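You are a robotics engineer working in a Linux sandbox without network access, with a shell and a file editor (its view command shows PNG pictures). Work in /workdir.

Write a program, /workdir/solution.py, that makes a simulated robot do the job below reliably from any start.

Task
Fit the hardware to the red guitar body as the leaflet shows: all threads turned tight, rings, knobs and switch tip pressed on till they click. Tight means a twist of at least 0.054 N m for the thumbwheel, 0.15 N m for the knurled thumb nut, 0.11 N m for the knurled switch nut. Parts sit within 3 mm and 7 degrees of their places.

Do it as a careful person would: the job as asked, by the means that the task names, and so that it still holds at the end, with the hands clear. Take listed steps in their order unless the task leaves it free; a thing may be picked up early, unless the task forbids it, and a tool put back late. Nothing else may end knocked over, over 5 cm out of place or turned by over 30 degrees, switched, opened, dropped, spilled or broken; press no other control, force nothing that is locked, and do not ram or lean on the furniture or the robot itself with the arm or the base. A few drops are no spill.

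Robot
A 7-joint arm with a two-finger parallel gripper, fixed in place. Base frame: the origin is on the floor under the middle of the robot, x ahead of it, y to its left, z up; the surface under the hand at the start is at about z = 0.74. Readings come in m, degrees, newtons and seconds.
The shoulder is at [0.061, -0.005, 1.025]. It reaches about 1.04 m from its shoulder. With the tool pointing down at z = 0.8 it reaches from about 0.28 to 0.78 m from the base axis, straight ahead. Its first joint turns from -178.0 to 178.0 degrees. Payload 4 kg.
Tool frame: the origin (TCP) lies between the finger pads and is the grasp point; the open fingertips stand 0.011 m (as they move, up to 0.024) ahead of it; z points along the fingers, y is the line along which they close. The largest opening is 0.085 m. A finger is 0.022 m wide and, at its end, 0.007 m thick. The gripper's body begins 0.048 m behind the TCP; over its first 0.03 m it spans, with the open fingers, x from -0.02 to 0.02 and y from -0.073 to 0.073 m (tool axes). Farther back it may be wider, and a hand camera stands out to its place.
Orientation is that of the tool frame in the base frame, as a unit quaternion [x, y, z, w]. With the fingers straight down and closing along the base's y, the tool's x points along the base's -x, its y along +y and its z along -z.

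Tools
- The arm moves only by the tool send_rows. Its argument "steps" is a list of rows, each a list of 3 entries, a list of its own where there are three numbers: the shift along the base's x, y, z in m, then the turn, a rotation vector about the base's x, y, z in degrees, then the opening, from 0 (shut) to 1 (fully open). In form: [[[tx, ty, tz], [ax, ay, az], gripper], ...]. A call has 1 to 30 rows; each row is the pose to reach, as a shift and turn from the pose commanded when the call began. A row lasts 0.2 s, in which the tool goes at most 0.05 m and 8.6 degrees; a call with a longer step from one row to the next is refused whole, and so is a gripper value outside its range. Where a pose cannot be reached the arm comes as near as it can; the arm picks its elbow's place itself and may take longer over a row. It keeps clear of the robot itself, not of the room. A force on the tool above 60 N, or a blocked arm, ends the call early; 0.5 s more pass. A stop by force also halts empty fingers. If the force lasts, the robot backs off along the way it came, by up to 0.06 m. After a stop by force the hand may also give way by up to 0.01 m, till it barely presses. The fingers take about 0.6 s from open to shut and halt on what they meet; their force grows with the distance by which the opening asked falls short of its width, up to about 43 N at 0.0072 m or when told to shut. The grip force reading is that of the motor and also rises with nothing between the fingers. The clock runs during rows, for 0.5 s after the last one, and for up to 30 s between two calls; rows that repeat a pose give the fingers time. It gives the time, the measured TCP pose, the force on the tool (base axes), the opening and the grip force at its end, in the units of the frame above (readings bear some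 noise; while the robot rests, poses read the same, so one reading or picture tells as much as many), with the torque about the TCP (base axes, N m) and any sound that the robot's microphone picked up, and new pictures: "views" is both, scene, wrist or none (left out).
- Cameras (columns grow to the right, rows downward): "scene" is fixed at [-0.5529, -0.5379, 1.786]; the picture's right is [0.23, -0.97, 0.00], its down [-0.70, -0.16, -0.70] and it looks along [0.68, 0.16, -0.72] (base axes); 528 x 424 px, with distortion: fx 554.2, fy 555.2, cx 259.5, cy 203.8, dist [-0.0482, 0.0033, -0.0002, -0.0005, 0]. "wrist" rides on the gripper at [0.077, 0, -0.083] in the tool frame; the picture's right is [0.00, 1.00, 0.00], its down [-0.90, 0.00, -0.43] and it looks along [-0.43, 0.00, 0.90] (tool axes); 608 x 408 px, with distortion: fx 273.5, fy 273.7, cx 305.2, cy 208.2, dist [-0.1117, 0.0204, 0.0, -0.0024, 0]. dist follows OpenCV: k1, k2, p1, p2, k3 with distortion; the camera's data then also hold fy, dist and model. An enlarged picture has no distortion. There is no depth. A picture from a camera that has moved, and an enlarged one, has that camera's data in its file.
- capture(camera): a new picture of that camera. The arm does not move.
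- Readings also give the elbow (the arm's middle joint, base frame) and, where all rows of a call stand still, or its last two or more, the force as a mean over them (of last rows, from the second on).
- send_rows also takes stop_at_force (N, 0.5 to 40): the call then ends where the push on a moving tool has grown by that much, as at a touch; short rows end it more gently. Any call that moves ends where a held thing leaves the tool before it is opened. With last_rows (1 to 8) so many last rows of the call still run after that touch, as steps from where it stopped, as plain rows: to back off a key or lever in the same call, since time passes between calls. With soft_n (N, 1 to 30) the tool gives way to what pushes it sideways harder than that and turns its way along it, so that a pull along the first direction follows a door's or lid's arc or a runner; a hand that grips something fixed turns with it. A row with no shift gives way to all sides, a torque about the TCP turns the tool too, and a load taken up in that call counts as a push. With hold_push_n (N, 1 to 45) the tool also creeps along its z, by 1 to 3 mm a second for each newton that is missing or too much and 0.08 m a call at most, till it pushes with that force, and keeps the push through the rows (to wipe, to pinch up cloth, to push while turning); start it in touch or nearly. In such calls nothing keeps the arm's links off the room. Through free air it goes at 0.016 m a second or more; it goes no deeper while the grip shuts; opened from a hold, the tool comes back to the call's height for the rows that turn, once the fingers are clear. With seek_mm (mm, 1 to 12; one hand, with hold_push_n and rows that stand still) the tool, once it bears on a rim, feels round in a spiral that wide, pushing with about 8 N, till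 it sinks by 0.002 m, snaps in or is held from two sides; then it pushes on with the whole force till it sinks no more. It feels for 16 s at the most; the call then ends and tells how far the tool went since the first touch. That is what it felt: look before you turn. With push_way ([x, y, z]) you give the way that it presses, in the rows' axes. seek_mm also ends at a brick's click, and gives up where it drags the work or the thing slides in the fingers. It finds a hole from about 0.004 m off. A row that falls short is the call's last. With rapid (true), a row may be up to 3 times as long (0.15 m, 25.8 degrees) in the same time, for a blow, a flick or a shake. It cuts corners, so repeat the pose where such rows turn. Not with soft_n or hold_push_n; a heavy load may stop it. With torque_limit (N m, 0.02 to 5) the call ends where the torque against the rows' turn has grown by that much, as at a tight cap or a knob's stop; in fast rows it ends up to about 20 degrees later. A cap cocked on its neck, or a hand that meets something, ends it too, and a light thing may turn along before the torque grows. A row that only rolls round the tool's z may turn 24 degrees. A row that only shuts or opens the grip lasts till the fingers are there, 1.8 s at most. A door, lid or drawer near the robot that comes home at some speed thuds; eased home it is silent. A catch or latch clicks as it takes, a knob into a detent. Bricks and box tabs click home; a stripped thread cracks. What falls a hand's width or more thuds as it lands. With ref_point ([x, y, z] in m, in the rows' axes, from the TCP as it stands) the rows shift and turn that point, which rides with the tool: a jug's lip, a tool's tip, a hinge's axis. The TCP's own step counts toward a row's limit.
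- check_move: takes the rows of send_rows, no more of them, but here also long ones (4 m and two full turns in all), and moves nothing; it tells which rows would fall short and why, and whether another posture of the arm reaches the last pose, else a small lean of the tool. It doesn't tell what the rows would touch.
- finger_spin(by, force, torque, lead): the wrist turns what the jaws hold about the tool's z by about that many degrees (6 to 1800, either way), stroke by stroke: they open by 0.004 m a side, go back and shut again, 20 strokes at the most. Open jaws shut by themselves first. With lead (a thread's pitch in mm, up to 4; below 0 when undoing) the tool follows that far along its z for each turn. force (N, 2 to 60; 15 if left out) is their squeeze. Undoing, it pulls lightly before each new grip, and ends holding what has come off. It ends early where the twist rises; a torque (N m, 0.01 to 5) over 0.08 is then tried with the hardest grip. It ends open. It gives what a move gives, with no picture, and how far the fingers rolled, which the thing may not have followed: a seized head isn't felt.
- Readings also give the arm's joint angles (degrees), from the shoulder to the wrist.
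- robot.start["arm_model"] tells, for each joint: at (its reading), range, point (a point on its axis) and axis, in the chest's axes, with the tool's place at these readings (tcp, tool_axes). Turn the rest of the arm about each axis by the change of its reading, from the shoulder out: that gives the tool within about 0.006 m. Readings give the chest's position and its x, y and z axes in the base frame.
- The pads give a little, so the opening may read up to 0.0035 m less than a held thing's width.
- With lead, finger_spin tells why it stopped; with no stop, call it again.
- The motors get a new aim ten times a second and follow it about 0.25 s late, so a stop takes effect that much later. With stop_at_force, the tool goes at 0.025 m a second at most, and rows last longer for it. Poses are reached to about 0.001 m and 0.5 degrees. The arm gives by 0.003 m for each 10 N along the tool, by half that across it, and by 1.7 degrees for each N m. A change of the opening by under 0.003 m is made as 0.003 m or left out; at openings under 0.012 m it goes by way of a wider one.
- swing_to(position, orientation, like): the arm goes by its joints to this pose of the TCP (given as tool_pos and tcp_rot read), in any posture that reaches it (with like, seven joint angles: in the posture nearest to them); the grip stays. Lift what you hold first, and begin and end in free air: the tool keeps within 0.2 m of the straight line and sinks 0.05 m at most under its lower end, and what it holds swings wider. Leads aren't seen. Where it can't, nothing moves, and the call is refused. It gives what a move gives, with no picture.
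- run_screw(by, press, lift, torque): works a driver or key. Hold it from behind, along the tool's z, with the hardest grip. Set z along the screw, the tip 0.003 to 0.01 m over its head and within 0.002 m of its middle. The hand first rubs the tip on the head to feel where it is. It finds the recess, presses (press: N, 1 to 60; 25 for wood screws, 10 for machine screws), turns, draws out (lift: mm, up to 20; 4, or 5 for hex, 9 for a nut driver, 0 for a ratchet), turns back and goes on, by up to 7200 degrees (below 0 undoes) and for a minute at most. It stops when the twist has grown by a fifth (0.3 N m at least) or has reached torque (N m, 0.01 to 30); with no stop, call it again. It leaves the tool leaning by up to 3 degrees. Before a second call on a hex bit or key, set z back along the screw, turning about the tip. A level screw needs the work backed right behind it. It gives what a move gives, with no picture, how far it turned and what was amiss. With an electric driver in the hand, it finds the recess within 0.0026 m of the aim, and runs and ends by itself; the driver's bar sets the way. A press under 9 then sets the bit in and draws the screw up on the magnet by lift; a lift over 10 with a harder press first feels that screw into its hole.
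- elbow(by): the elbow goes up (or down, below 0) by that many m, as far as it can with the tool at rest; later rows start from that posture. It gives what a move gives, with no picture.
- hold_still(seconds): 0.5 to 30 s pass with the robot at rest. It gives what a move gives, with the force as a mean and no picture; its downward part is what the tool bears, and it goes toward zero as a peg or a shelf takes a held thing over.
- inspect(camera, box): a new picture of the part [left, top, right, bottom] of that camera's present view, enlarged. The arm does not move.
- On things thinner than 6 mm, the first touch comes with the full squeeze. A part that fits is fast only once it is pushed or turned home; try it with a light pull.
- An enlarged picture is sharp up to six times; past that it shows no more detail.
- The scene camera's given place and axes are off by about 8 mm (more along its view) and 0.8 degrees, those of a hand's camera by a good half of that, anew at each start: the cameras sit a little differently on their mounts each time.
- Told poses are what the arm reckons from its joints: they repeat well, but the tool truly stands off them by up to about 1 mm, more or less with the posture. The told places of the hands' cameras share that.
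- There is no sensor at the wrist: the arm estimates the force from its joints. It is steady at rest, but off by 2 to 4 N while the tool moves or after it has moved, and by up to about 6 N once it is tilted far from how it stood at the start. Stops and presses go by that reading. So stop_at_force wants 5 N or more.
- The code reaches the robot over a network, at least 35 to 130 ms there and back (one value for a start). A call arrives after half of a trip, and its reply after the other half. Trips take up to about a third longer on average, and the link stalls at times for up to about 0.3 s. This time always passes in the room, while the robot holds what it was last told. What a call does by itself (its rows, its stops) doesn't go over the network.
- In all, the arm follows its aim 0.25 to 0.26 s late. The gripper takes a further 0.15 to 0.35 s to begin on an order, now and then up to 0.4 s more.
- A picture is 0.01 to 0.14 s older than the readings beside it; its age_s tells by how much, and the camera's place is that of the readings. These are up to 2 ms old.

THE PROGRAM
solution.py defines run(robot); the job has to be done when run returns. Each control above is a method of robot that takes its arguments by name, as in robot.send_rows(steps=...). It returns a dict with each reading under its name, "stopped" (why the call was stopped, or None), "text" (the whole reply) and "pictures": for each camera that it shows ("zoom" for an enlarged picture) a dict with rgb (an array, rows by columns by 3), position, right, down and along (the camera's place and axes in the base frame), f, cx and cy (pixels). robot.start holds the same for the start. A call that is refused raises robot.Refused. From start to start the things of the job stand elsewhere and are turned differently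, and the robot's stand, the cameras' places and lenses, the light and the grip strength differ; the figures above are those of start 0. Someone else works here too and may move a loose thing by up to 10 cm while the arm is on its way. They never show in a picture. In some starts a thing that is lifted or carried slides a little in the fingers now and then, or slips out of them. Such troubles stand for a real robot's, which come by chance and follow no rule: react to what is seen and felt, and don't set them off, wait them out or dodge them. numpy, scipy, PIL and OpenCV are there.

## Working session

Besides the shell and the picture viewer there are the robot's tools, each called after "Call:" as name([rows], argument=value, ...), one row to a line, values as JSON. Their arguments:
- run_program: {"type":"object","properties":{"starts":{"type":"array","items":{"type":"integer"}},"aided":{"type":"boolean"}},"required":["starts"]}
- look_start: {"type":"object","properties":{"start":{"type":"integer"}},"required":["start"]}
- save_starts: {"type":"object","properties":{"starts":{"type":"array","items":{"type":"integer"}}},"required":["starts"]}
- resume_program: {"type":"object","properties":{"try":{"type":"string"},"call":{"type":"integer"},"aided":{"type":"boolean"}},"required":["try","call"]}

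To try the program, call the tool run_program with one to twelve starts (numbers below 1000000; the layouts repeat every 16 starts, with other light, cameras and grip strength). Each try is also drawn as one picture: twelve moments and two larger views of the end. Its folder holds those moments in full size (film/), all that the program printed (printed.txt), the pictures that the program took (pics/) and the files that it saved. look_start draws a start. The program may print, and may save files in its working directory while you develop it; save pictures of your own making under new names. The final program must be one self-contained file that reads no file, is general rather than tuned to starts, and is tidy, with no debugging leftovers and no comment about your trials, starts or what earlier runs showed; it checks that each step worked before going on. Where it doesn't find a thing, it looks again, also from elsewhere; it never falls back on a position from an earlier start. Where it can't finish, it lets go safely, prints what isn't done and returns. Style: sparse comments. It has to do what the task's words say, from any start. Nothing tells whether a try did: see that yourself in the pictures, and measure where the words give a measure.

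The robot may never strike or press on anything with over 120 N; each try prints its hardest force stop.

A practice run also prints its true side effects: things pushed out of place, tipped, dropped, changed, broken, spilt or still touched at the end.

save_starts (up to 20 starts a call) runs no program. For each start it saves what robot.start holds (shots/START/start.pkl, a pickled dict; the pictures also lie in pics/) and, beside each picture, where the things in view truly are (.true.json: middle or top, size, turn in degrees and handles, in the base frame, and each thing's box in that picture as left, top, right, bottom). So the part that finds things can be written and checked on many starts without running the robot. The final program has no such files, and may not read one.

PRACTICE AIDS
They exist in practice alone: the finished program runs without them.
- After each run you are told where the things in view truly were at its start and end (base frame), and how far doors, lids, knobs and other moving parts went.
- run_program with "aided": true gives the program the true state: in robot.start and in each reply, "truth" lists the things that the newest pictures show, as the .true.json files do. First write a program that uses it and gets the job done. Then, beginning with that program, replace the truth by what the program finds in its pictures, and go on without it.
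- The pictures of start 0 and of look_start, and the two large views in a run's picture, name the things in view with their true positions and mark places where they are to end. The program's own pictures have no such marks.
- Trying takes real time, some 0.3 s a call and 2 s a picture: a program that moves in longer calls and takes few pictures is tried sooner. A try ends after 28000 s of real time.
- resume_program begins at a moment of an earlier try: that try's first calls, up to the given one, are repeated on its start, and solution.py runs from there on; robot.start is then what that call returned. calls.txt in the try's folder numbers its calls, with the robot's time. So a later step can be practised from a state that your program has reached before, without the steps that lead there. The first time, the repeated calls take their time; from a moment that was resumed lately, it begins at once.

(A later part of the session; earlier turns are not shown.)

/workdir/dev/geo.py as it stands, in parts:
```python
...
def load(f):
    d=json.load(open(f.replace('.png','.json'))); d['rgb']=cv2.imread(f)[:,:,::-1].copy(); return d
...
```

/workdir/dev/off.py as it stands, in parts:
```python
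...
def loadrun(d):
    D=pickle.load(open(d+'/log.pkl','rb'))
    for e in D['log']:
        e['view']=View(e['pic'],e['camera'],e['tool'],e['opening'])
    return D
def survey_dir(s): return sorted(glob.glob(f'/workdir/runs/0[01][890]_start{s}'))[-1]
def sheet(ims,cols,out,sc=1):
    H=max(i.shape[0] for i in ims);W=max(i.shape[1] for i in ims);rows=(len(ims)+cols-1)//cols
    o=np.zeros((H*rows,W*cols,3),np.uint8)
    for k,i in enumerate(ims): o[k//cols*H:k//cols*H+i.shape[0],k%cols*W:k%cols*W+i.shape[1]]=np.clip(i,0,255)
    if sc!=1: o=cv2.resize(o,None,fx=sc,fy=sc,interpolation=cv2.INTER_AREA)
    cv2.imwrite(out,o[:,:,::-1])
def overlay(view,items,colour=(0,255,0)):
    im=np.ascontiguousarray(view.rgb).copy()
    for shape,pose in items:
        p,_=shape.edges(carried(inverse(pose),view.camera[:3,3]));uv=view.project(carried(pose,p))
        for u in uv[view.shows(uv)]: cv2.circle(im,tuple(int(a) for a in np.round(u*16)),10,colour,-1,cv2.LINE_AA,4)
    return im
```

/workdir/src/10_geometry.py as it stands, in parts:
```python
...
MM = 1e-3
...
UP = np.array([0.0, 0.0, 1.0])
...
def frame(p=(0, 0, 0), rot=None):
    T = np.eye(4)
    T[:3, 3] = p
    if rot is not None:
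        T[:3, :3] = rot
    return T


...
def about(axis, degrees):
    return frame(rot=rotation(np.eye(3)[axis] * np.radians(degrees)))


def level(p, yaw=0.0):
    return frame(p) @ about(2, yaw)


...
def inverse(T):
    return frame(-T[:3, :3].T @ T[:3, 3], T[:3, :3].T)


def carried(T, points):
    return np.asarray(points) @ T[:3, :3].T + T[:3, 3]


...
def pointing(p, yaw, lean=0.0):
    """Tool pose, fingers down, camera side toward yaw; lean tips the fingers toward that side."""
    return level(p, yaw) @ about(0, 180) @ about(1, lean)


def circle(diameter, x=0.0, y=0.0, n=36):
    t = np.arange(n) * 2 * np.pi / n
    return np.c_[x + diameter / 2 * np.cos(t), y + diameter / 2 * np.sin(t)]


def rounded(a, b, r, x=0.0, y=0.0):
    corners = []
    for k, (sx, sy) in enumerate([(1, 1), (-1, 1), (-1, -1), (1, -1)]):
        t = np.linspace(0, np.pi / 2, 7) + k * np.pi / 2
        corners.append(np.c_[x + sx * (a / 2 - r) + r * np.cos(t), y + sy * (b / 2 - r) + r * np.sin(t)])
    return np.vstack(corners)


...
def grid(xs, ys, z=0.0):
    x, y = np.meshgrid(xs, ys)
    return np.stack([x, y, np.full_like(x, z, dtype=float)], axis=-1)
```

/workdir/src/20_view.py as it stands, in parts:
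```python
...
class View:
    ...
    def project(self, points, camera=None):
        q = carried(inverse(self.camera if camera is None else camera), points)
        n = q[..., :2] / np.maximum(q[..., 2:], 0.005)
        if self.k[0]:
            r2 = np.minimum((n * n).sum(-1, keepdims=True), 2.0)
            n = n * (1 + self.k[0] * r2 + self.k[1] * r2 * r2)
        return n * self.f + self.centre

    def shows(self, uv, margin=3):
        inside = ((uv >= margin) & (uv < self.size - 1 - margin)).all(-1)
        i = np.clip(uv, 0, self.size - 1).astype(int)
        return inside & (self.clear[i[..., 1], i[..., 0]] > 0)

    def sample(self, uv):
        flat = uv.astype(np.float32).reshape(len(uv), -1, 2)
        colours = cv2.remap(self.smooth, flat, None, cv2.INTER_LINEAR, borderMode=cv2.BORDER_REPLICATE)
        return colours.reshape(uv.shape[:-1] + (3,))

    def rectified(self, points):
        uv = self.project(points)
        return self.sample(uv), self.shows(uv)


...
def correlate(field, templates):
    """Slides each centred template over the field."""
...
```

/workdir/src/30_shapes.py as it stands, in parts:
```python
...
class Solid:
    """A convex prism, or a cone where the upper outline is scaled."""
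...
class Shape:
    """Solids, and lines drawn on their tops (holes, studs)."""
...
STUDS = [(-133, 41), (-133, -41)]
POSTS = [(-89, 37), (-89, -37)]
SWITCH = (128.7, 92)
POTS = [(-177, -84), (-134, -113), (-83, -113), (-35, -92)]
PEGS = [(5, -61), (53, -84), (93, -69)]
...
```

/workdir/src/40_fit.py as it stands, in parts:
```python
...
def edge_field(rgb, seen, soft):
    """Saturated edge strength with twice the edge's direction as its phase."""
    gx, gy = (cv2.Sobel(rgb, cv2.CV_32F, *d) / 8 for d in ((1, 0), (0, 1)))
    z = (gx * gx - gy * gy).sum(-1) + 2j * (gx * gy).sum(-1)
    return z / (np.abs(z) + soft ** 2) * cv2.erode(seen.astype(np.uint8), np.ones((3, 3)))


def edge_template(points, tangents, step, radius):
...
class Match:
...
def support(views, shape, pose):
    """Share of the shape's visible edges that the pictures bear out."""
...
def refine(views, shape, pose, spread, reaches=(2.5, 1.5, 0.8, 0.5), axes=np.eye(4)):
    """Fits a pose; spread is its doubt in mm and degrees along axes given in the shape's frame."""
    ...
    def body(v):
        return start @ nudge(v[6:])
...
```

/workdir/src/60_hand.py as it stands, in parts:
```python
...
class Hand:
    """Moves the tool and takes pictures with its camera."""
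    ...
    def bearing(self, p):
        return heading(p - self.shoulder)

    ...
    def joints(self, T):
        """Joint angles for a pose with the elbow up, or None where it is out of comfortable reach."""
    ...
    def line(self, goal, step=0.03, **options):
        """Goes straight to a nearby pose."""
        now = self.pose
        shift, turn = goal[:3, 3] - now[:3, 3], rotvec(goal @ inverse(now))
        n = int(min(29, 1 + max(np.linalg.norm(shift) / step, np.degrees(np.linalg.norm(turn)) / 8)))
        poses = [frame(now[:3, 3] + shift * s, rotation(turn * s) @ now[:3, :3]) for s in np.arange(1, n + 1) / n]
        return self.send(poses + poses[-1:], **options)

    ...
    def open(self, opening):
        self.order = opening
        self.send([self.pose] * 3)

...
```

```bash
cd /workdir/dev && ls && cat devtools.py e4.py off.py tile.py; ls ../runs/009_start0 ../runs/009_start0/pics; ls ../v | head -80; cat ../shots/0/pics/*true.json | head -c 3500
```

```text
devtools.py
e1.py
e2.py
e3.py
e4.py
e5.py
fit0.py
geo.py
lib0.py
m1.py
m2.py
m3.py
m4.py
m5.py
m6.py
m7.py
off.py
t_body.py
tile.py
v1.py
v2.py

import pickle, time as _time
LOG=[]
def keep(tag, view, **k):
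    LOG.append(dict(tag=tag, pic=dict(rgb=view.rgb,f=view.f,cx=view.centre[0],cy=view.centre[1],dist=view.k),camera=view.camera,tool=view.tool,opening=view.opening,**k))
def dump(**k):
    pickle.dump(dict(log=LOG,**k),open('log.pkl','wb'))
np.set_printoptions(precision=2,suppress=True,linewidth=170)
def run(robot):
    t0=_time.time()
    hand=Hand(robot)
    p=robot.start['pictures']['scene'];sc,body=rough_body(View(p,told_pose(p)))
    c=carried(body,[-.02,-.03,0]);out=hand.bearing(c)
    T=hand.aimed(c,.42,out,25.5)
    hand.swing(T)
    v=hand.wrap(hand.zoom(np.array([304,204]),np.array([304,204])));keep('top',v)
    sc,body=rough_body(v);print('rough',round(sc,2),end=' ')
    views=[];poses=[]
    for at,dist,yaw,lean in [((0,0,0),.26,0,10),((-.09,0,0),.25,80,0),((.09,0,0),.25,80,5),((-.09,0,0),.25,-80,5),((.09,0,0),.25,-80,0),((0,0,0),.21,0,-5)]:
        c=carried(body,at);T=hand.aimed(c,dist,heading(body[:3,1])+yaw,lean)
        hand.follow([T])
        m=.03 if not views else .012
        v=hand.look(carried(body,box([-.065-m,.065+m],[-.036-m,.036+m],[0])))
        s,P=locate_body(v,body);print(round(s,2),end=' ')
        if not views: body=level(np.r_[P[:2,3],body[2,3]],heading(P[:3,0]))
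        views.append(v);poses.append(P);keep('cal',v)
    hand.mount,body,err=calibrate(views,poses)
    D=inverse(NOMINAL_MOUNT)@hand.mount
    print('mount',D[:3,3]*1e3,rotvec(D)*1e3,'body',body[:3,3]*1e3,heading(body[:3,0]),'err',err*1e3)
    for side in(-.345,.315):
        c=carried(body,[side,.06,-.045]);T=hand.aimed(c,.42,heading(body[:3,1]),25.5)
        hand.follow([lifted(hand.pose,.1) if side<0 else hand.pose,T])
        for y in (-.12,.06,.24):
            v=hand.look(carried(body,box([side-.15,side+.15],[y-.1,y+.1],[-.045])));keep('zone',v)
    dump(body=body,mount=hand.mount,truth=robot.start.get('truth'))
    print('real',_time.time()-t0)
import glob,pickle,time,sys,os
exec(''.join(open(f).read() for f in sorted(glob.glob('/workdir/src/*.py'))))
np.set_printoptions(precision=2,suppress=True,linewidth=170)
def loadrun(d):
    D=pickle.load(open(d+'/log.pkl','rb'))
    for e in D['log']:
        e['view']=View(e['pic'],e['camera'],e['tool'],e['opening'])
    return D
def survey_dir(s): return sorted(glob.glob(f'/workdir/runs/0[01][890]_start{s}'))[-1]
def sheet(ims,cols,out,sc=1):
    H=max(i.shape[0] for i in ims);W=max(i.shape[1] for i in ims);rows=(len(ims)+cols-1)//cols
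    o=np.zeros((H*rows,W*cols,3),np.uint8)
    for k,i in enumerate(ims): o[k//cols*H:k//cols*H+i.shape[0],k%cols*W:k%cols*W+i.shape[1]]=np.clip(i,0,255)
    if sc!=1: o=cv2.resize(o,None,fx=sc,fy=sc,interpolation=cv2.INTER_AREA)
    cv2.imwrite(out,o[:,:,::-1])
def overlay(view,items,colour=(0,255,0)):
    im=np.ascontiguousarray(view.rgb).copy()
    for shape,pose in items:
        p,_=shape.edges(carried(inverse(pose),view.camera[:3,3]));uv=view.project(carried(pose,p))
        for u in uv[view.shows(uv)]: cv2.circle(im,tuple(int(a) for a in np.round(u*16)),10,colour,-1,cv2.LINE_AA,4)
    return im
import sys,cv2,numpy as np,glob,os
# usage: tile.py out cols scale files...
out,cols,sc=sys.argv[1],int(sys.argv[2]),float(sys.argv[3]); fs=sys.argv[4:]
ims=[]
for f in fs:
    i=cv2.imread(f); i=cv2.resize(i,None,fx=sc,fy=sc,interpolation=cv2.INTER_AREA if sc<1 else cv2.INTER_CUBIC)
    cv2.putText(i,os.path.basename(f)[:-4],(3,14),0,0.45,(255,0,255),1); ims.append(i)
H=max(i.shape[0] for i in ims);W=max(i.shape[1] for i in ims)
rows=(len(ims)+cols-1)//cols
o=np.zeros((H*rows,W*cols,3),np.uint8)
for k,i in enumerate(ims): o[k//cols*H:k//cols*H+i.shape[0],k%cols*W:k%cols*W+i.shape[1]]=i
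cv2.imwrite(out,o)
../runs/009_start0:
calls.txt
film
film.png
log.pkl
pics
printed.txt
solution.py

../runs/009_start0/pics:
000_scene.json
000_scene.png
000_wrist.json
000_wrist.png
003_zoom.json
003_zoom.png
005_zoom.json
005_zoom.png
008_zoom.json
008_zoom.png
010_zoom.json
010_zoom.png
014_zoom.json
014_zoom.png
016_zoom.json
016_zoom.png
019_zoom.json
019_zoom.png
021_zoom.json
021_zoom.png
022_zoom.json
022_zoom.png
023_zoom.json
023_zoom.png
027_zoom.json
027_zoom.png
028_zoom.json
028_zoom.png
029_zoom.json
029_zoom.png
a.png
all_scene0.png
all_scene1.png
all_wrist0.png
all_wrist1.png
b.png
c.png
x1.npy
x1b.npy
{"time_s": 0.0, "things": [{"name": "pickup pad", "centre": [0.151, -0.432, 0.744], "size": [0.038, 0.07, 0.008], "yaw": -133.0, "tilt": 0, "foot_top_z": [0.74, 0.748], "box": [271, 285, 306, 312]}, {"name": "silver pickup", "centre": [0.024, -0.487, 0.751], "size": [0.038, 0.07, 0.022], "yaw": 65.0, "tilt": 0, "foot_top_z": [0.74, 0.762], "box": [286, 334, 319, 371]}, {"name": "pickup pad", "centre": [0.521, -0.099, 0.744], "size": [0.038, 0.07, 0.008], "yaw": -130.0, "tilt": 0, "foot_top_z": [0.74, 0.748], "box": [183, 157, 211, 175]}, {"name": "black pickup", "centre": [0.56, 0.051, 0.751], "size": [0.038, 0.07, 0.022], "yaw": -163.0, "tilt": 0, "foot_top_z": [0.74, 0.762], "box": [138, 139, 165, 154]}, {"name": "guitar bridge", "centre": [0.711, -0.276, 0.747], "size": [0.013, 0.088, 0.014], "yaw": -122.0, "tilt": 0, "foot_top_z": [0.74, 0.753], "box": [263, 124, 286, 140]}, {"name": "tailpiece", "centre": [0.798, -0.285, 0.747], "size": [0.019, 0.104, 0.015], "yaw": 29.0, "tilt": 0, "foot_top_z": [0.74, 0.755], "box": [267, 110, 299, 121]}, {"name": "switch washer", "centre": [0.162, -0.609, 0.746], "size": [0.036, 0.036, 0.002], "yaw": -128.0, "tilt":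 11, "foot_top_z": [0.741, 0.751], "box": [360, 302, 377, 317]}, {"name": "pickguard", "centre": [0.286, -0.637, 0.749], "size": [0.12, 0.05, 0.003], "yaw": -135.0, "tilt": 0, "foot_top_z": [0.748, 0.751], "box": [371, 246, 404, 288]}, {"name": "pickup ring", "centre": [0.194, -0.532, 0.743], "size": [0.048, 0.088, 0.007], "yaw": 26.0, "tilt": 0, "foot_top_z": [0.74, 0.747], "box": [314, 279, 358, 304]}, {"name": "pickup ring", "centre": [0.595, -0.164, 0.743], "size": [0.048, 0.088, 0.007], "yaw": -128.0, "tilt": 0, "foot_top_z": [0.74, 0.747], "box": [210, 141, 244, 161]}, {"name": "thumbwheel", "centre": [0.614, -0.08, 0.747], "size": [0.018, 0.018, 0.005], "yaw": -138.0, "tilt": 25, "foot_top_z": [0.741, 0.754], "box": [198, 140, 205, 145]}, {"name": "knurled thumb nut", "centre": [0.707, -0.124, 0.745], "size": [0.021, 0.021, 0.01], "yaw": -99.0, "tilt": 0, "foot_top_z": [0.74, 0.75], "box": [221, 122, 228, 129]}, {"name": "thumbwheel", "centre": [0.655, -0.041, 0.744], "size": [0.018, 0.018, 0.005], "yaw": -141.0, "tilt": 0, "foot_top_z": [0.741, 0.746], "box": [189, 130, 196, 135]}, {"name": "knurled thumb nut", "centre": [0.526, -0.008, 0.745], "size": [0.021, 0.021, 0.01], "yaw": -150.0, "tilt": 0, "foot_top_z": [0.74, 0.75], "box": [163, 155, 171, 163]}, {"name": "gold knob", "centre": [0.104, -0.554, 0.747], "size": [0.025, 0.025, 0.014], "yaw": -91.0, "tilt": 0, "foot_top_z": [0.74, 0.754], "box": [335, 320, 346, 334]}, {"name": "gold knob", "centre": [0.71, -0.208, 0.747], "size": [0.025, 0.025, 0.014], "yaw": -126.0, "tilt": 0, "foot_top_z": [0.74, 0.754], "box": [248, 124, 256, 134]}]}{"time_s": 0.0, "things": [{"name": "pickup pad", "centre": [0.151, -0.432, 0.744], "size": [0.038, 0.07, 0.008], "yaw": -133.0, "tilt": 0, "foot_top_z": [0.74, 0.748]}, {"name":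 "silver pickup", "centre": [0.024, -0.487, 0.751], "size": [0.038, 0.07, 0.022], "yaw": 65.0, "tilt": 0, "foot_top_z": [0.74, 0.762]}, {"name": "pickup pad", "centre": [0.521, -0.099, 0.744], "size": [0.038, 0.07, 0.008], "yaw": -130.0, "tilt": 0, "foot_top_z": [0.74, 0.748], "box": [271, 128, 317, 176]}, {"name": "black pickup", "centre": [0.56, 0.051, 0.751], "size": [0.038, 0.07, 0.022], "yaw": -163.0, "tilt": 0, "foot_top_z": [0.74, 0.762], "box": [364, 159, 412, 197]}, {"name": "guitar bridge", "centre": [0.7
```

View /workdir/start0/pics/000_scene.png

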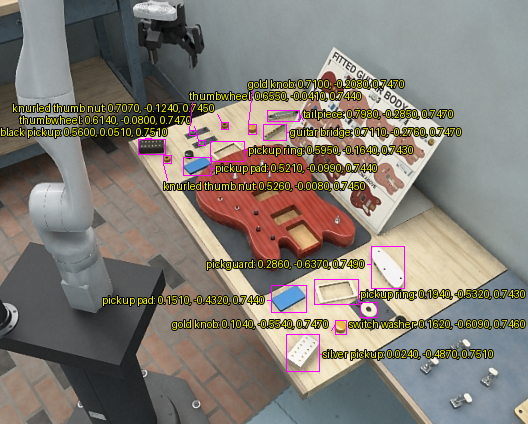

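```bash
cd /workdir && python3 dev/tile.py v/a.png 2 1 runs/009_start0/pics/02[1237-9]_zoom.png && ls runs/005_start1/pics | grep png | tr '\n' ' ' && cat runs/009_start0/printed.txt | head -20
```

```text
000_scene.png 000_wrist.png 004_zoom.png 006_zoom.png 008_zoom.png 011_zoom.png 013_zoom.png 015_zoom.png 018_zoom.png 020_zoom.png 022_zoom.png 024_zoom.png 027_zoom.png 029_zoom.png 032_zoom.png 034_zoom.png 036_zoom.png 039_zoom.png 041_zoom.png 043_zoom.png 045_zoom.png 048_zoom.png 050_zoom.png 052_zoom.png 055_zoom.png 057_zoom.png 059_zoom.png 062_zoom.png 064_zoom.png 066_zoom.png 068_zoom.png rough 0.37 0.99 0.98 0.97 0.96 0.95 0.96 mount [-1.55  0.47 14.27] [0.97 5.09 4.24] body [ 391.19 -349.65  785.  ] -135.0905515641045 err 0.12597924238239244
real 31.142404794692993
```

View /workdir/v/a.png

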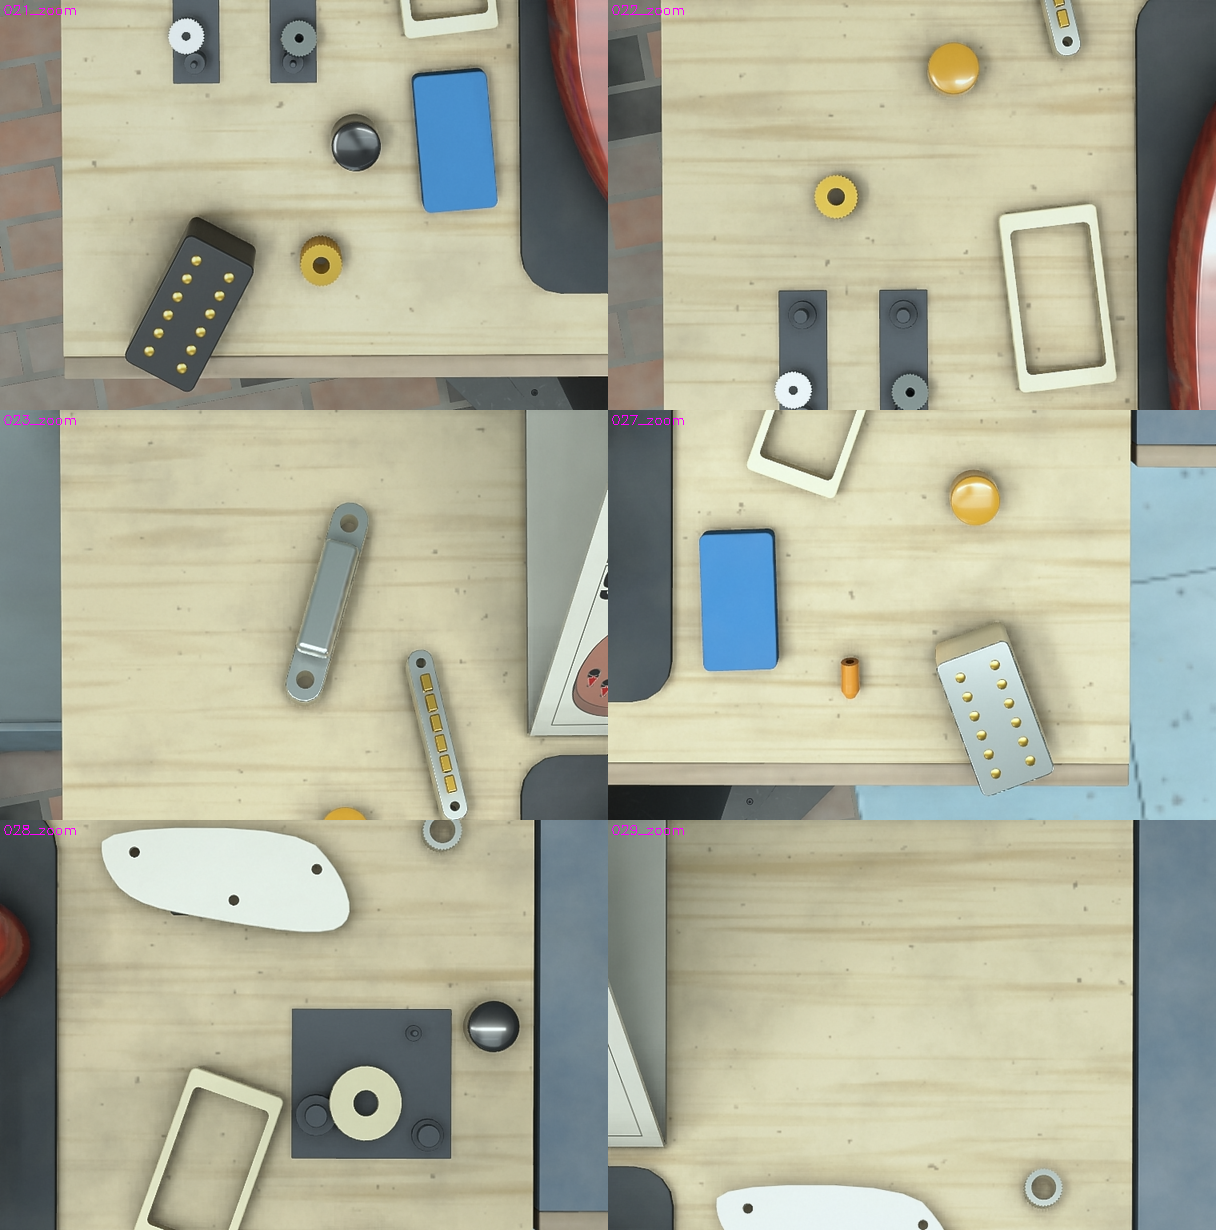

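```bash
cd /workdir && python3 dev/tile.py v/a.png 5 0.55 runs/005_start1/pics/0*_zoom.png; cat dev/e2.py | head -60
```

```text
def look(a,P,yaw,tilt,dist,k,tag):
    R=down(yaw,tilt); al=R@np.array([-.4305,0,.9026])
    p=np.array(P)-al*dist-R@np.array([.077,0,-.083])
    a.go(p,R,hold=1); a.zoom(P,k,tag); print(tag,a.p,a.last['joint angles'])
def run(robot):
    a=Arm(robot)
    r=a.swing([0.5,0,1.0],down(0),like=[0,25,0,80,0,75,0])
    L=[('stud',[.5316,.1098,.80],6),('post',[.5352,.0644,.795],6),('cav',[.5716,.02,.78],3.5),('pot',[.4588,.0586,.795],6),('peg',[.4884,-.078,.795],6),('switch',[.662,-.154,.80],6),
       ('guard',[.703,-.298,.748],2.5),('washer',[.6,-.36,.748],2.5),('silver',[.48,-.343,.75],3.5),('tip',[.409,-.40,.745],4),('snut',[.386,-.227,.745],6),
       ('tnut',[.383,.191,.745],6),('pad',[.432,.246,.745],3.5),('black',[.443,.36,.75],3),('wheel',[.545,.355,.748],3.5),('ring',[.62,.258,.745],3),('tail',[.702,.321,.747],3),('bridge',[.781,.284,.747],3)]
    for n,P,k in L:
        look(a,P,0,0 if n not in('switch','guard','bridge') else 10,.2,k,n)
    for n,P,k in L[::-1]:
        if n in ('switch',): look(a,P,-90,-30,.24,k,n)
        elif n in ('guard','bridge','tail','ring'): look(a,P,-60 if P[1]<0 else 60,-25,.24,k,n)
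        else: look(a,P,0,-30,.24,k,n)
    a.save()
```

View /workdir/v/a.png

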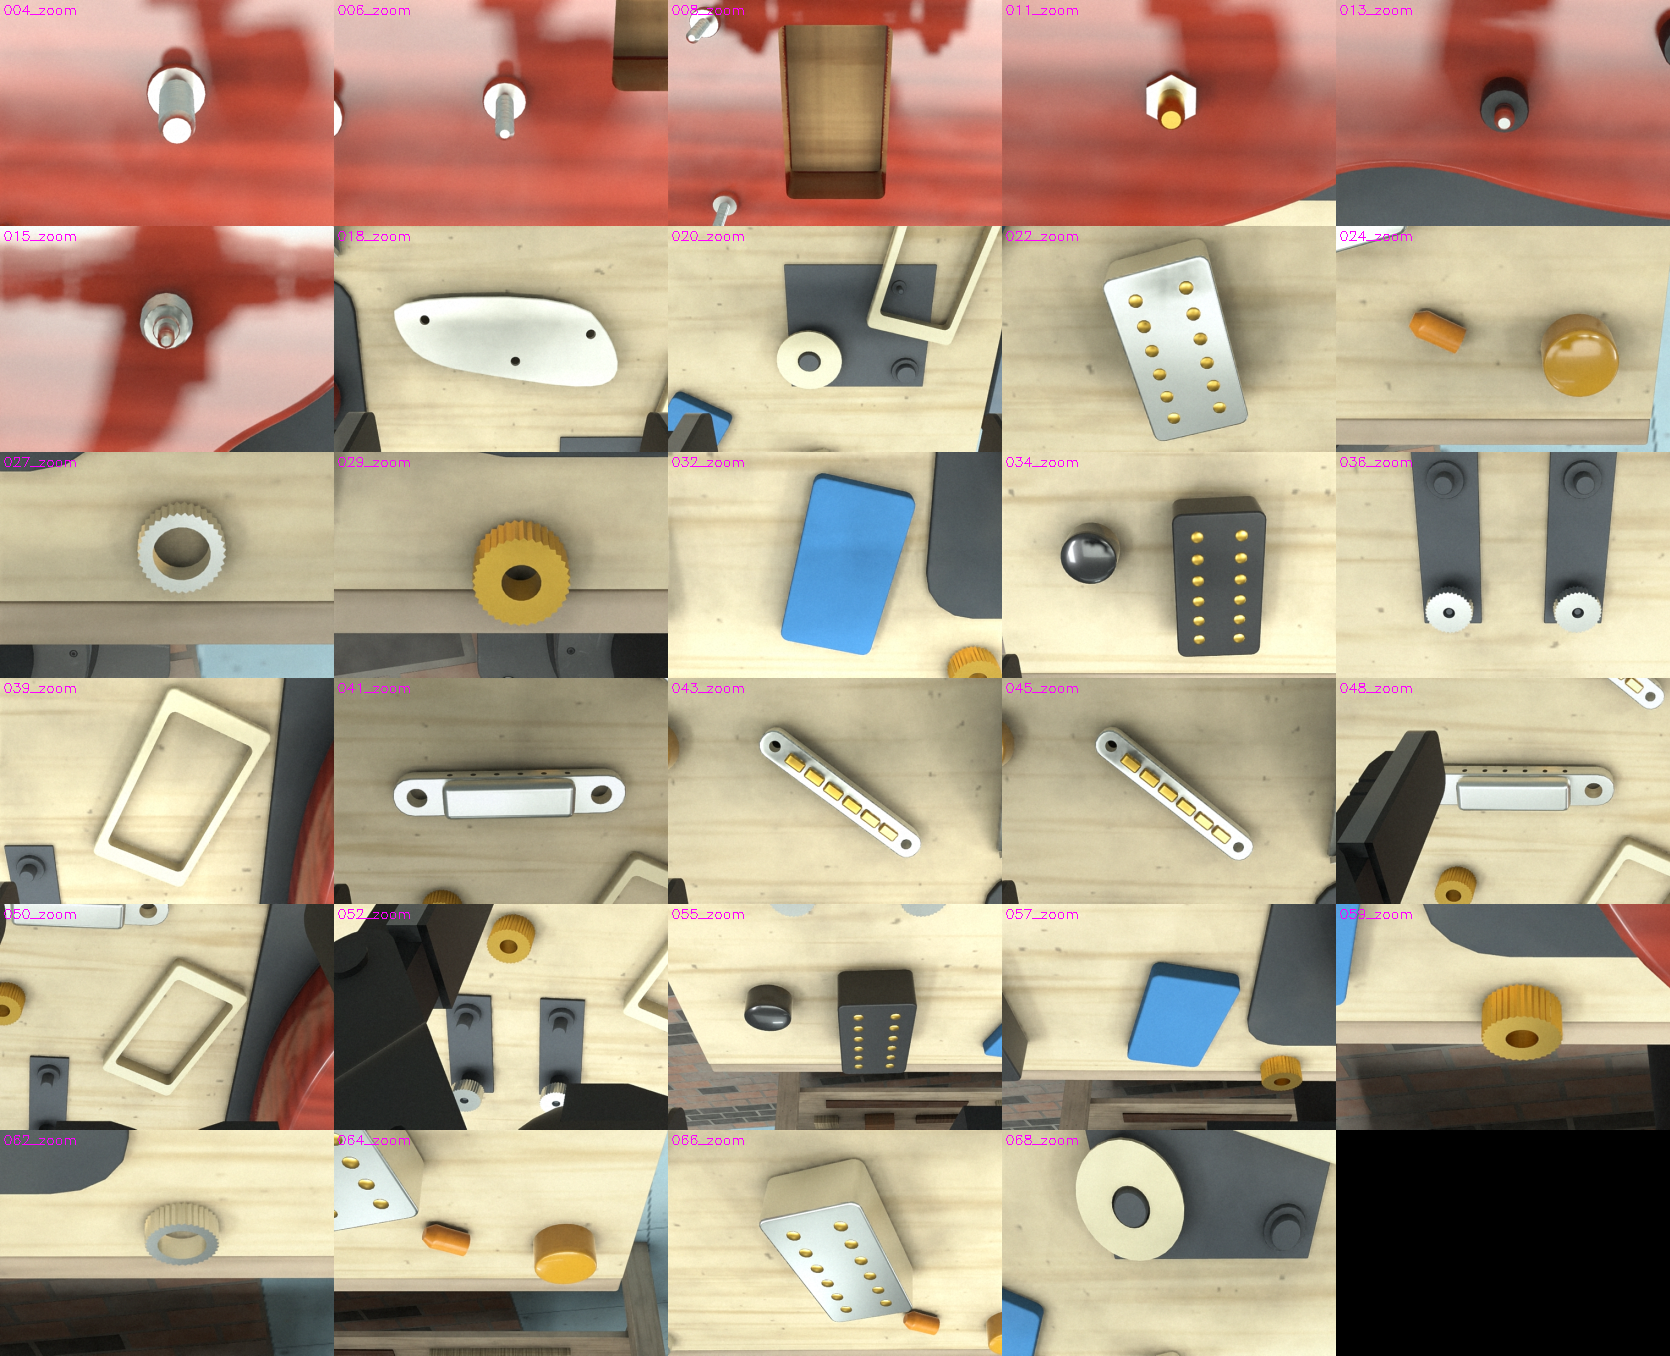

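```bash
cd /workdir && cat > src/35_kinds.py <<'EOF'


def disc(diameter, height, hole):
    return Shape([Solid(circle(diameter), 0, height, step=0.8)], [(circle(hole), height)], step=0.8)


def holes(diameter, places, z):
    return [(circle(diameter, *at), z) for at in places]


GUARD_OUTLINE = np.array([
    (-59, 10), (-56.4, 2.9), (-50.7, -4.7), (-43.6, -10), (-34.3, -13.6), (-22.1, -16.4), (0, -20.4), (20.7, -23.6),
    (37.9, -25.3), (49.3, -25.3), (55.7, -22.9), (59.6, -17.9), (59.4, -10.7), (56.4, -1.4), (50.7, 7.9),
    (43.9, 16.1), (33.6, 20.1), (17.9, 23.1), (0, 24.4), (-22, 24.4), (-42.1, 23.1), (-53.6, 20.7), (-59.6, 16.7)])
GUARD_HOLES = [(-43.7, 12.3), (4.1, -10.7), (44, 4.3)]
POLES = [(x, y) for x in (-9, 9) for y in (-25, -15, -5, 5, 15, 25)]
SADDLES = [rounded(5, 8.4, 0.5, 0, y) for y in np.arange(-26, 27, 10.4)]

SHAPES = {
    "thumbwheel": disc(18, 5, 4.2),
    "thumb nut": disc(21, 10, 8.4),
    "switch nut": disc(19, 6.5, 12),
    "washer": disc(36, 2, 12.6),
    "knob": Shape([Solid(circle(25), 0, 12.5, step=0.8)]),
    "tip": Shape([Solid(circle(10), 0, 13, step=0.6), Solid(circle(10), 13, 17, 0.6, 0.6, False)]),
    "pad": Shape([Solid(rounded(38, 70, 4), 0, 8)]),
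    "pickup": Shape([Solid(rounded(38, 70, 4), 0, 22)], holes(5, POLES, 22.3), step=2.0),
    "ring": Shape([Solid(rounded(48, 88, 3), 0, 7)], [(rounded(39.2, 71.2, 3), 7)], step=1.5),
    "tailpiece": Shape([Solid(rounded(18.2, 103, 9), 0, 8), Solid(rounded(18, 58.5, 2), 8, 15, foot=False)],
                       holes(9.1, [(0, -41), (0, 41)], 8), step=0.7),
    "bridge": Shape([Solid(rounded(12.4, 87.4, 6.1), 0, 10)] + [Solid(s, 10, 13.5, foot=False) for s in SADDLES],
                    holes(5, [(0, -37), (0, 37)], 10), step=0.6),
    "pickguard": Shape([Solid(GUARD_OUTLINE, 0, 3)], holes(5.1, GUARD_HOLES, 3), step=0.5),
}
EOF
cat > dev/t_shapes.py <<'EOF'
exec(open('/workdir/dev/off.py').read())
D=loadrun(survey_dir(0))
print(D.keys(), [t['name'] for t in D['truth']] if D['truth'] else None)
print(open(survey_dir(0)+'/printed.txt').read()[-1500:])
import json
for s in range(16):
    names={}
    for f in glob.glob(f'/workdir/shots/{s}/pics/*.true.json'):
        for t in json.load(open(f))['things']: names[(t['name'],tuple(t['centre']))]=t
    print(s,len(names),sorted(set(n for n,_ in names)-{'pickup pad','silver pickup','black pickup','guitar bridge','tailpiece','switch washer','pickguard','pickup ring','thumbwheel','knurled thumb nut','gold knob'}))
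EOF
python3 dev/t_shapes.py; ls runs/005_start1
```

```text
dict_keys(['log', 'body', 'mount', 'truth']) ['pickup pad', 'silver pickup', 'pickup pad', 'black pickup', 'guitar bridge', 'tailpiece', 'switch washer', 'pickguard', 'pickup ring', 'pickup ring', 'thumbwheel', 'knurled thumb nut', 'thumbwheel', 'knurled thumb nut', 'gold knob', 'gold knob']
rough 0.37 0.99 0.98 0.97 0.96 0.95 0.96 mount [-1.55  0.47 14.27] [0.97 5.09 4.24] body [ 391.19 -349.65  785.  ] -135.0905515641045 err 0.12597924238239244
real 31.142404794692993

0 16 []
1 16 []
2 16 []
3 16 []
4 16 []
5 16 []
6 16 []
7 16 []
8 16 []
9 16 []
10 16 []
11 16 []
12 16 []
13 16 []
14 16 []
15 16 []
calls.txt
film
film.png
pics
printed.txt
solution.py
```

```bash
cd /workdir && cat > src/35_kinds.py <<'EOF'


def disc(diameter, height, hole):
    return Shape([Solid(circle(diameter), 0, height, step=0.8)], [(circle(hole), height)], step=0.8)


def holes(diameter, places, z):
    return [(circle(diameter, *at), z) for at in places]


GUARD_OUTLINE = np.array([
    (-59, 10), (-56.4, 2.9), (-50.7, -4.7), (-43.6, -10), (-34.3, -13.6), (-22.1, -16.4), (0, -20.4), (20.7, -23.6),
    (37.9, -25.3), (49.3, -25.3), (55.7, -22.9), (59.6, -17.9), (59.4, -10.7), (56.4, -1.4), (50.7, 7.9),
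    (43.9, 16.1), (33.6, 20.1), (17.9, 23.1), (0, 24.4), (-22, 24.4), (-42.1, 23.1), (-53.6, 20.7), (-59.6, 16.7)])
GUARD_HOLES = [(-43.7, 12.3), (4.1, -10.7), (44, 4.3)]
POLES = [(x, y) for x in (-9, 9) for y in (-25, -15, -5, 5, 15, 25)]
SADDLES = [rounded(5, 8.4, 0.5, 0, y) for y in np.arange(-26, 27, 10.4)]


class Kind:
    """A sort of part. Period is the turn after which it looks the same, 0 where it is round."""

    def __init__(self, name, count, shape, period, perch=0, rest=np.eye(4)):
        self.name, self.count, self.shape, self.period, self.rest = name, count, shape, period, rest
        self.perch = perch * MM
        self.corners = np.vstack([solid.corners for solid in shape.solids])
        self.height = self.corners[:, 2].max()
        self.radius = np.linalg.norm(carried(rest, self.corners)[:, :2], axis=1).max()


ON_ITS_SIDE = frame([-0.0085, 0, 0.005]) @ about(1, 90)
WHEEL = Kind("thumbwheel", 2, disc(18, 5, 4.2), 0, perch=4)
THUMB_NUT = Kind("thumb nut", 2, disc(21, 10, 8.4), 0)
SWITCH_NUT = Kind("switch nut", 1, disc(19, 6.5, 12), 0)
WASHER = Kind("switch washer", 1, disc(36, 2, 12.6), 0, perch=6)
KNOB = Kind("knob", 4, Shape([Solid(circle(25), 0, 12.5, step=0.8)]), 0)
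TIP = Kind("switch tip", 1, Shape([Solid(circle(10), 0, 13, step=0.6), Solid(circle(10), 13, 17, 0.6, 0.6, False)]),
           360, rest=ON_ITS_SIDE)
PAD = Kind("pad", 2, Shape([Solid(rounded(38, 70, 4), 0, 8)]), 180)
PICKUP = Kind("pickup", 2, Shape([Solid(rounded(38, 70, 4), 0, 22)], holes(5, POLES, 22.3), step=2.0), 180)
RING = Kind("ring", 2, Shape([Solid(rounded(48, 88, 3), 0, 7)], [(rounded(39.2, 71.2, 3), 7)], step=1.5), 180)
TAILPIECE = Kind("tailpiece", 1, Shape(
    [Solid(rounded(18.2, 103, 9), 0, 8), Solid(rounded(18, 58.5, 2), 8, 15, foot=False)],
    holes(9.1, [(0, -41), (0, 41)], 8), step=0.7), 180)
BRIDGE = Kind("bridge", 1, Shape(
    [Solid(rounded(12.4, 87.4, 6.1), 0, 10)] + [Solid(saddle, 10, 13.5, foot=False) for saddle in SADDLES],
    holes(5, [(0, -37), (0, 37)], 10), step=0.6), 180)
GUARD = Kind("pickguard", 1, Shape([Solid(GUARD_OUTLINE, 0, 3)], holes(5.1, GUARD_HOLES, 3), step=0.5), 360, perch=8)
KINDS = [GUARD, RING, PICKUP, PAD, TAILPIECE, BRIDGE, WASHER, THUMB_NUT, SWITCH_NUT, WHEEL, KNOB, TIP]
EOF
cat > src/45_find.py <<'EOF'


# ---------------------------------------------------------------- finding parts

def mosaic_edges(views, points):
    field = np.zeros(points.shape[:2], np.complex64)
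    for view in views:
        rgb, seen = view.rectified(points)
        if seen.any():
            edges = edge_field(rgb, seen, soft=5)
            field = np.where(np.abs(edges) > np.abs(field), edges, field)
    return field


def candidates(views, kind, region, half, count):
    """Likely poses of a kind lying within half (x, y) of a level frame on the surface."""
    step = np.clip(kind.radius / 18, 0.0006, 0.0016)
    points, tangents = kind.shape.edges(carried(inverse(kind.rest), 10 * UP))
    points, tangents = carried(kind.rest, points), tangents @ kind.rest[:3, :3].T
    z = points[:, 2].min() if kind is not TIP else 0.006
    face = (np.abs(points[:, 2] - z) < 0.001) | (kind is TIP)
    face &= np.abs(tangents[:, 2]) < 0.7
    yaws = np.arange(0, kind.period or 1, np.degrees(1.6 * step / kind.radius))
    radius = int(kind.radius / step) + 3
    templates = [edge_template(carried(about(2, a), points[face]), carried(about(2, a), tangents[face]), step, radius)
                 for a in yaws]
    xs, ys = (np.arange(-h - kind.radius, h + kind.radius, step) for h in half)
    field = mosaic_edges(views, carried(region, grid(xs, ys, z + kind.perch)))
    best, turn = np.full(field.shape, -1.0), np.zeros(field.shape)
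    for yaw, score in zip(yaws, correlate(field, templates)):
        turn[score > best] = yaw
        best = np.maximum(best, score)
    found = []
    while len(found) < count and best.max() > 0.25:
        row, col = divmod(best.argmax(), len(xs))
        found.append((best.max(), region @ level([xs[col], ys[row], kind.perch], turn[row, col]) @ kind.rest))
        cv2.circle(best, (int(col), int(row)), int(0.008 / step), -1.0, -1)
    return found


def colour_of(views, kind, pose):
    """Median colour of a part's upper side."""
    solid = kind.shape.solids[0]
    points = solid.upper * (0.82, 0.82, 0.6 if kind is TIP else 1) * ((0.5, 0.5, 1) if kind is TIP else 1)
    if kind is RING:
        points = solid.upper * (0.9, 0.91, 1)
    colours = []
    for view in views:
        uv = view.project(carried(pose, points))
        colours.append(view.sample(uv)[view.shows(uv)])
    colours = np.vstack(colours)
    return np.median(colours, 0) if len(colours) else np.zeros(3)
EOF
cat > dev/t_find.py <<'EOF'
exec(open('/workdir/dev/off.py').read())
import json
NM={'pickup pad':PAD,'silver pickup':PICKUP,'black pickup':PICKUP,'guitar bridge':BRIDGE,'tailpiece':TAILPIECE,'switch washer':WASHER,'pickguard':GUARD,'pickup ring':RING,'thumbwheel':WHEEL,'knurled thumb nut':THUMB_NUT,'gold knob':KNOB}
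for s in map(int,sys.argv[1:]):
    D=loadrun(survey_dir(s));body=D['body'];zs=[e['view'] for e in D['log'] if e['tag']=='zone']
    t0=time.time();items=[]
    for kind in KINDS:
        res=[]
        for side,vs in((-.345,zs[:3]),(.315,zs[3:])):
            for sc,P in candidates(vs,kind,body@frame([side,.06,-.045]),(.13,.27),kind.count+2):
                res.append((sc,P,vs))
        res.sort(key=lambda r:-r[0]);line=[]
        for i,(sc,P,vs) in enumerate(res[:kind.count+2]):
            ax=inverse(kind.rest)
            Q=refine(vs,kind.shape,P,(2,2,3 if kind.perch else .3,.5,.5,4 if kind.period else 0),axes=ax)
            su=support(vs,kind.shape,Q);c=colour_of(vs,kind,Q)
            ctr=carried(Q,[0,0,kind.height/2])
            d=min([np.linalg.norm((ctr-t['centre'])[:2]) for t in D['truth'] if NM[t['name']] is kind]+[.999])
            line.append(f"{'| ' if i==kind.count else ''}{sc:.2f}/{su:.2f} d{d*1e3:.1f} {c.astype(int)}")
            if i<kind.count: items.append((kind.shape,Q))
        print(s,kind.name[:9].ljust(9),'  '.join(line))
    print(time.time()-t0)
    sheet([overlay(v,items,(255,0,255)) for v in zs],2,f'/workdir/v/a.png')
EOF
python3 dev/t_find.py 0
```

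```text
0 pickguard 0.90/0.99 d0.9 [227 237 229]  | 0.50/0.44 d5.4 [227 237 229]  0.48/0.39 d746.3 [73 79 80]
0 ring      0.96/0.89 d0.8 [231 238 217]  0.94/0.92 d0.2 [222 226 195]  | 0.74/0.54 d9.6 [137 134 109]  0.72/0.65 d8.5 [220 228 208]
0 pickup    0.85/0.81 d0.6 [73 79 80]  0.72/0.75 d0.3 [184 201 200]  | 0.65/0.65 d10.8 [72 78 79]  0.55/0.52 d7.6 [182 196 194]
0 pad       0.97/0.85 d0.4 [ 72 142 202]  0.96/0.70 d1.8 [ 82 155 219]  | 0.91/0.79 d160.1 [73 79 80]  0.90/0.76 d98.9 [189 182 152]
0 tailpiece 0.77/0.84 d0.8 [127 138 130]  | 0.56/0.34 d91.1 [164 163 141]  0.54/0.36 d81.9 [148 149 127]
0 bridge    0.83/0.92 d0.5 [166 179 173]  | 0.64/0.42 d611.2 [175 168 147]  0.61/0.40 d671.4 [180 177 154]
0 switch wa 0.98/1.00 d0.8 [208 212 180]  | 0.54/0.34 d73.0 [153 149 122]  0.54/0.28 d671.7 [151 147 126]
0 thumb nut 0.95/0.99 d0.0 [221 195  86]  0.95/0.97 d0.9 [197 172  74]  | 0.74/0.35 d770.1 [169 180 171]  0.66/0.49 d143.2 [147 164 162]
0 switch nu 0.96/0.93 d999.0 [182 197 193]  | 0.60/0.38 d999.0 [221 195  86]  0.59/0.40 d999.0 [71 77 78]
0 thumbwhee 0.96/0.81 d0.8 [226 237 240]  0.92/0.85 d1.3 [130 145 144]  | 0.80/0.68 d752.8 [183 198 193]  0.58/0.42 d759.1 [87 94 95]
0 knob      0.96/0.88 d131.0 [43 48 49]  0.94/0.73 d0.2 [221 180  78]  0.93/0.67 d0.9 [208 164  57]  0.93/0.92 d210.8 [70 77 78]  | 0.87/0.55 d81.9 [171 160  98]  0.86/0.44 d267.6 [178 162  73]
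0 switch ti 0.69/0.43 d999.0 [181 174 153]  | 0.66/0.61 d999.0 [235 173  79]  0.59/0.66 d999.0 [49 47 39]
5.628375053405762
```

View /workdir/v/a.png

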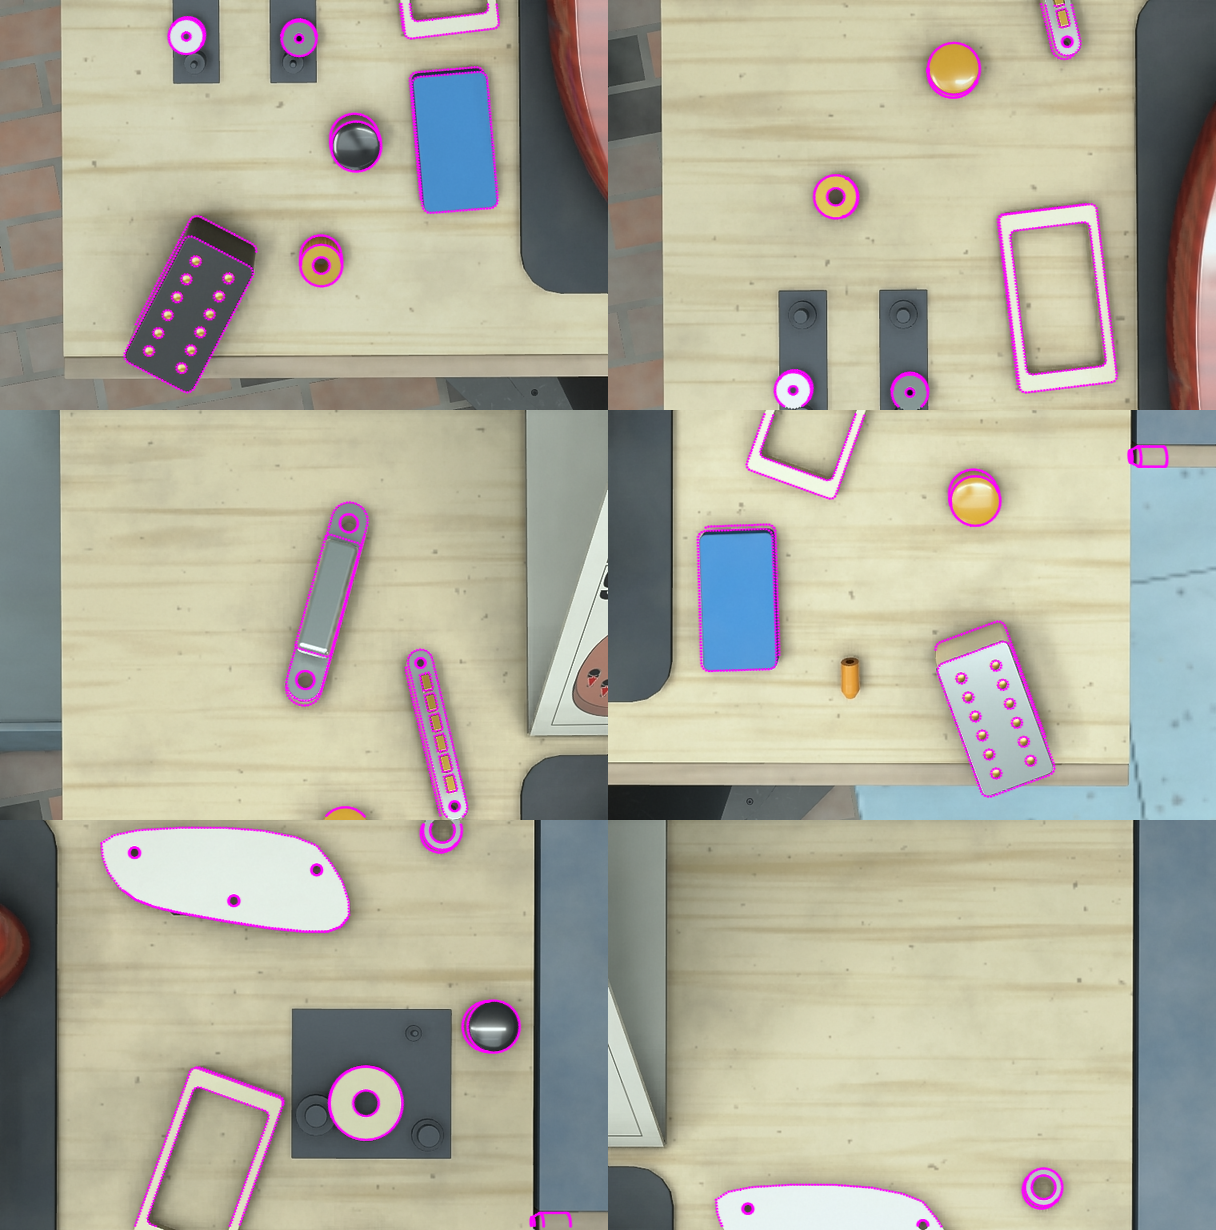

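```bash
cd /workdir && cat > dev/t_reach.py <<'EOF'
exec(open('/workdir/dev/off.py').read())
class R: pass
for s in range(16):
    D=pickle.load(open(survey_dir(s)+'/log.pkl','rb'));body=D['body']
    r=R();r.start=pickle.load(open(f'/workdir/shots/{s}/start.pkl','rb'));h=Hand(r)
    o=[]
    for at in [SWITCH,STUDS[0],POSTS[0],POTS[1],PEGS[1]]:
        p=carried(body,np.r_[at,0]*MM);o.append(np.linalg.norm((p-h.shoulder)[:2]))
    p=carried(body,np.r_[SWITCH,25]*MM)
    print(s,np.array(o).round(3).tolist(),carried(inverse(body),h.shoulder),h.joints(pointing(p,h.bearing(p))) is not None, np.round(h.links,3))
EOF
python3 dev/t_reach.py
```

```text
0 [0.591, 0.536, 0.524, 0.388, 0.403] [-0.01 -0.48  0.24] True [0.42 0.31 0.31]
1 [0.624, 0.566, 0.555, 0.417, 0.436] [-0.02 -0.51  0.24] True [0.42 0.31 0.31]
2 [0.591, 0.537, 0.525, 0.388, 0.404] [-0.01 -0.48  0.24] True [0.42 0.31 0.31]
3 [0.623, 0.523, 0.519, 0.369, 0.431] [-0.11 -0.48  0.24] True [0.42 0.31 0.31]
4 [0.631, 0.506, 0.507, 0.353, 0.441] [-0.17 -0.46  0.24] True [0.42 0.31 0.31]
5 [0.604, 0.527, 0.519, 0.375, 0.414] [-0.06 -0.48  0.24] True [0.42 0.31 0.31]
6 [0.574, 0.581, 0.56, 0.449, 0.403] [ 0.12 -0.48  0.24] True [0.42 0.31 0.31]
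7 [0.689, 0.573, 0.573, 0.42, 0.497] [-0.16 -0.53  0.24] True [0.42 0.31 0.31]
8 [0.643, 0.523, 0.524, 0.37, 0.452] [-0.16 -0.48  0.24] True [0.42 0.31 0.31]
9 [0.605, 0.527, 0.519, 0.375, 0.414] [-0.06 -0.48  0.24] True [0.42 0.31 0.31]
10 [0.701, 0.627, 0.62, 0.474, 0.511] [-0.06 -0.58  0.24] True [0.42 0.31 0.31]
11 [0.606, 0.528, 0.52, 0.376, 0.415] [-0.06 -0.48  0.24] True [0.42 0.31 0.31]
12 [0.632, 0.506, 0.508, 0.353, 0.441] [-0.17 -0.46  0.24] True [0.42 0.32 0.31]
13 [0.639, 0.585, 0.573, 0.435, 0.452] [-0.01 -0.53  0.24] True [0.42 0.31 0.31]
14 [0.7, 0.627, 0.619, 0.474, 0.511] [-0.06 -0.58  0.24] True [0.42 0.32 0.31]
15 [0.668, 0.528, 0.533, 0.377, 0.478] [-0.21 -0.48  0.24] True [0.42 0.31 0.31]
```

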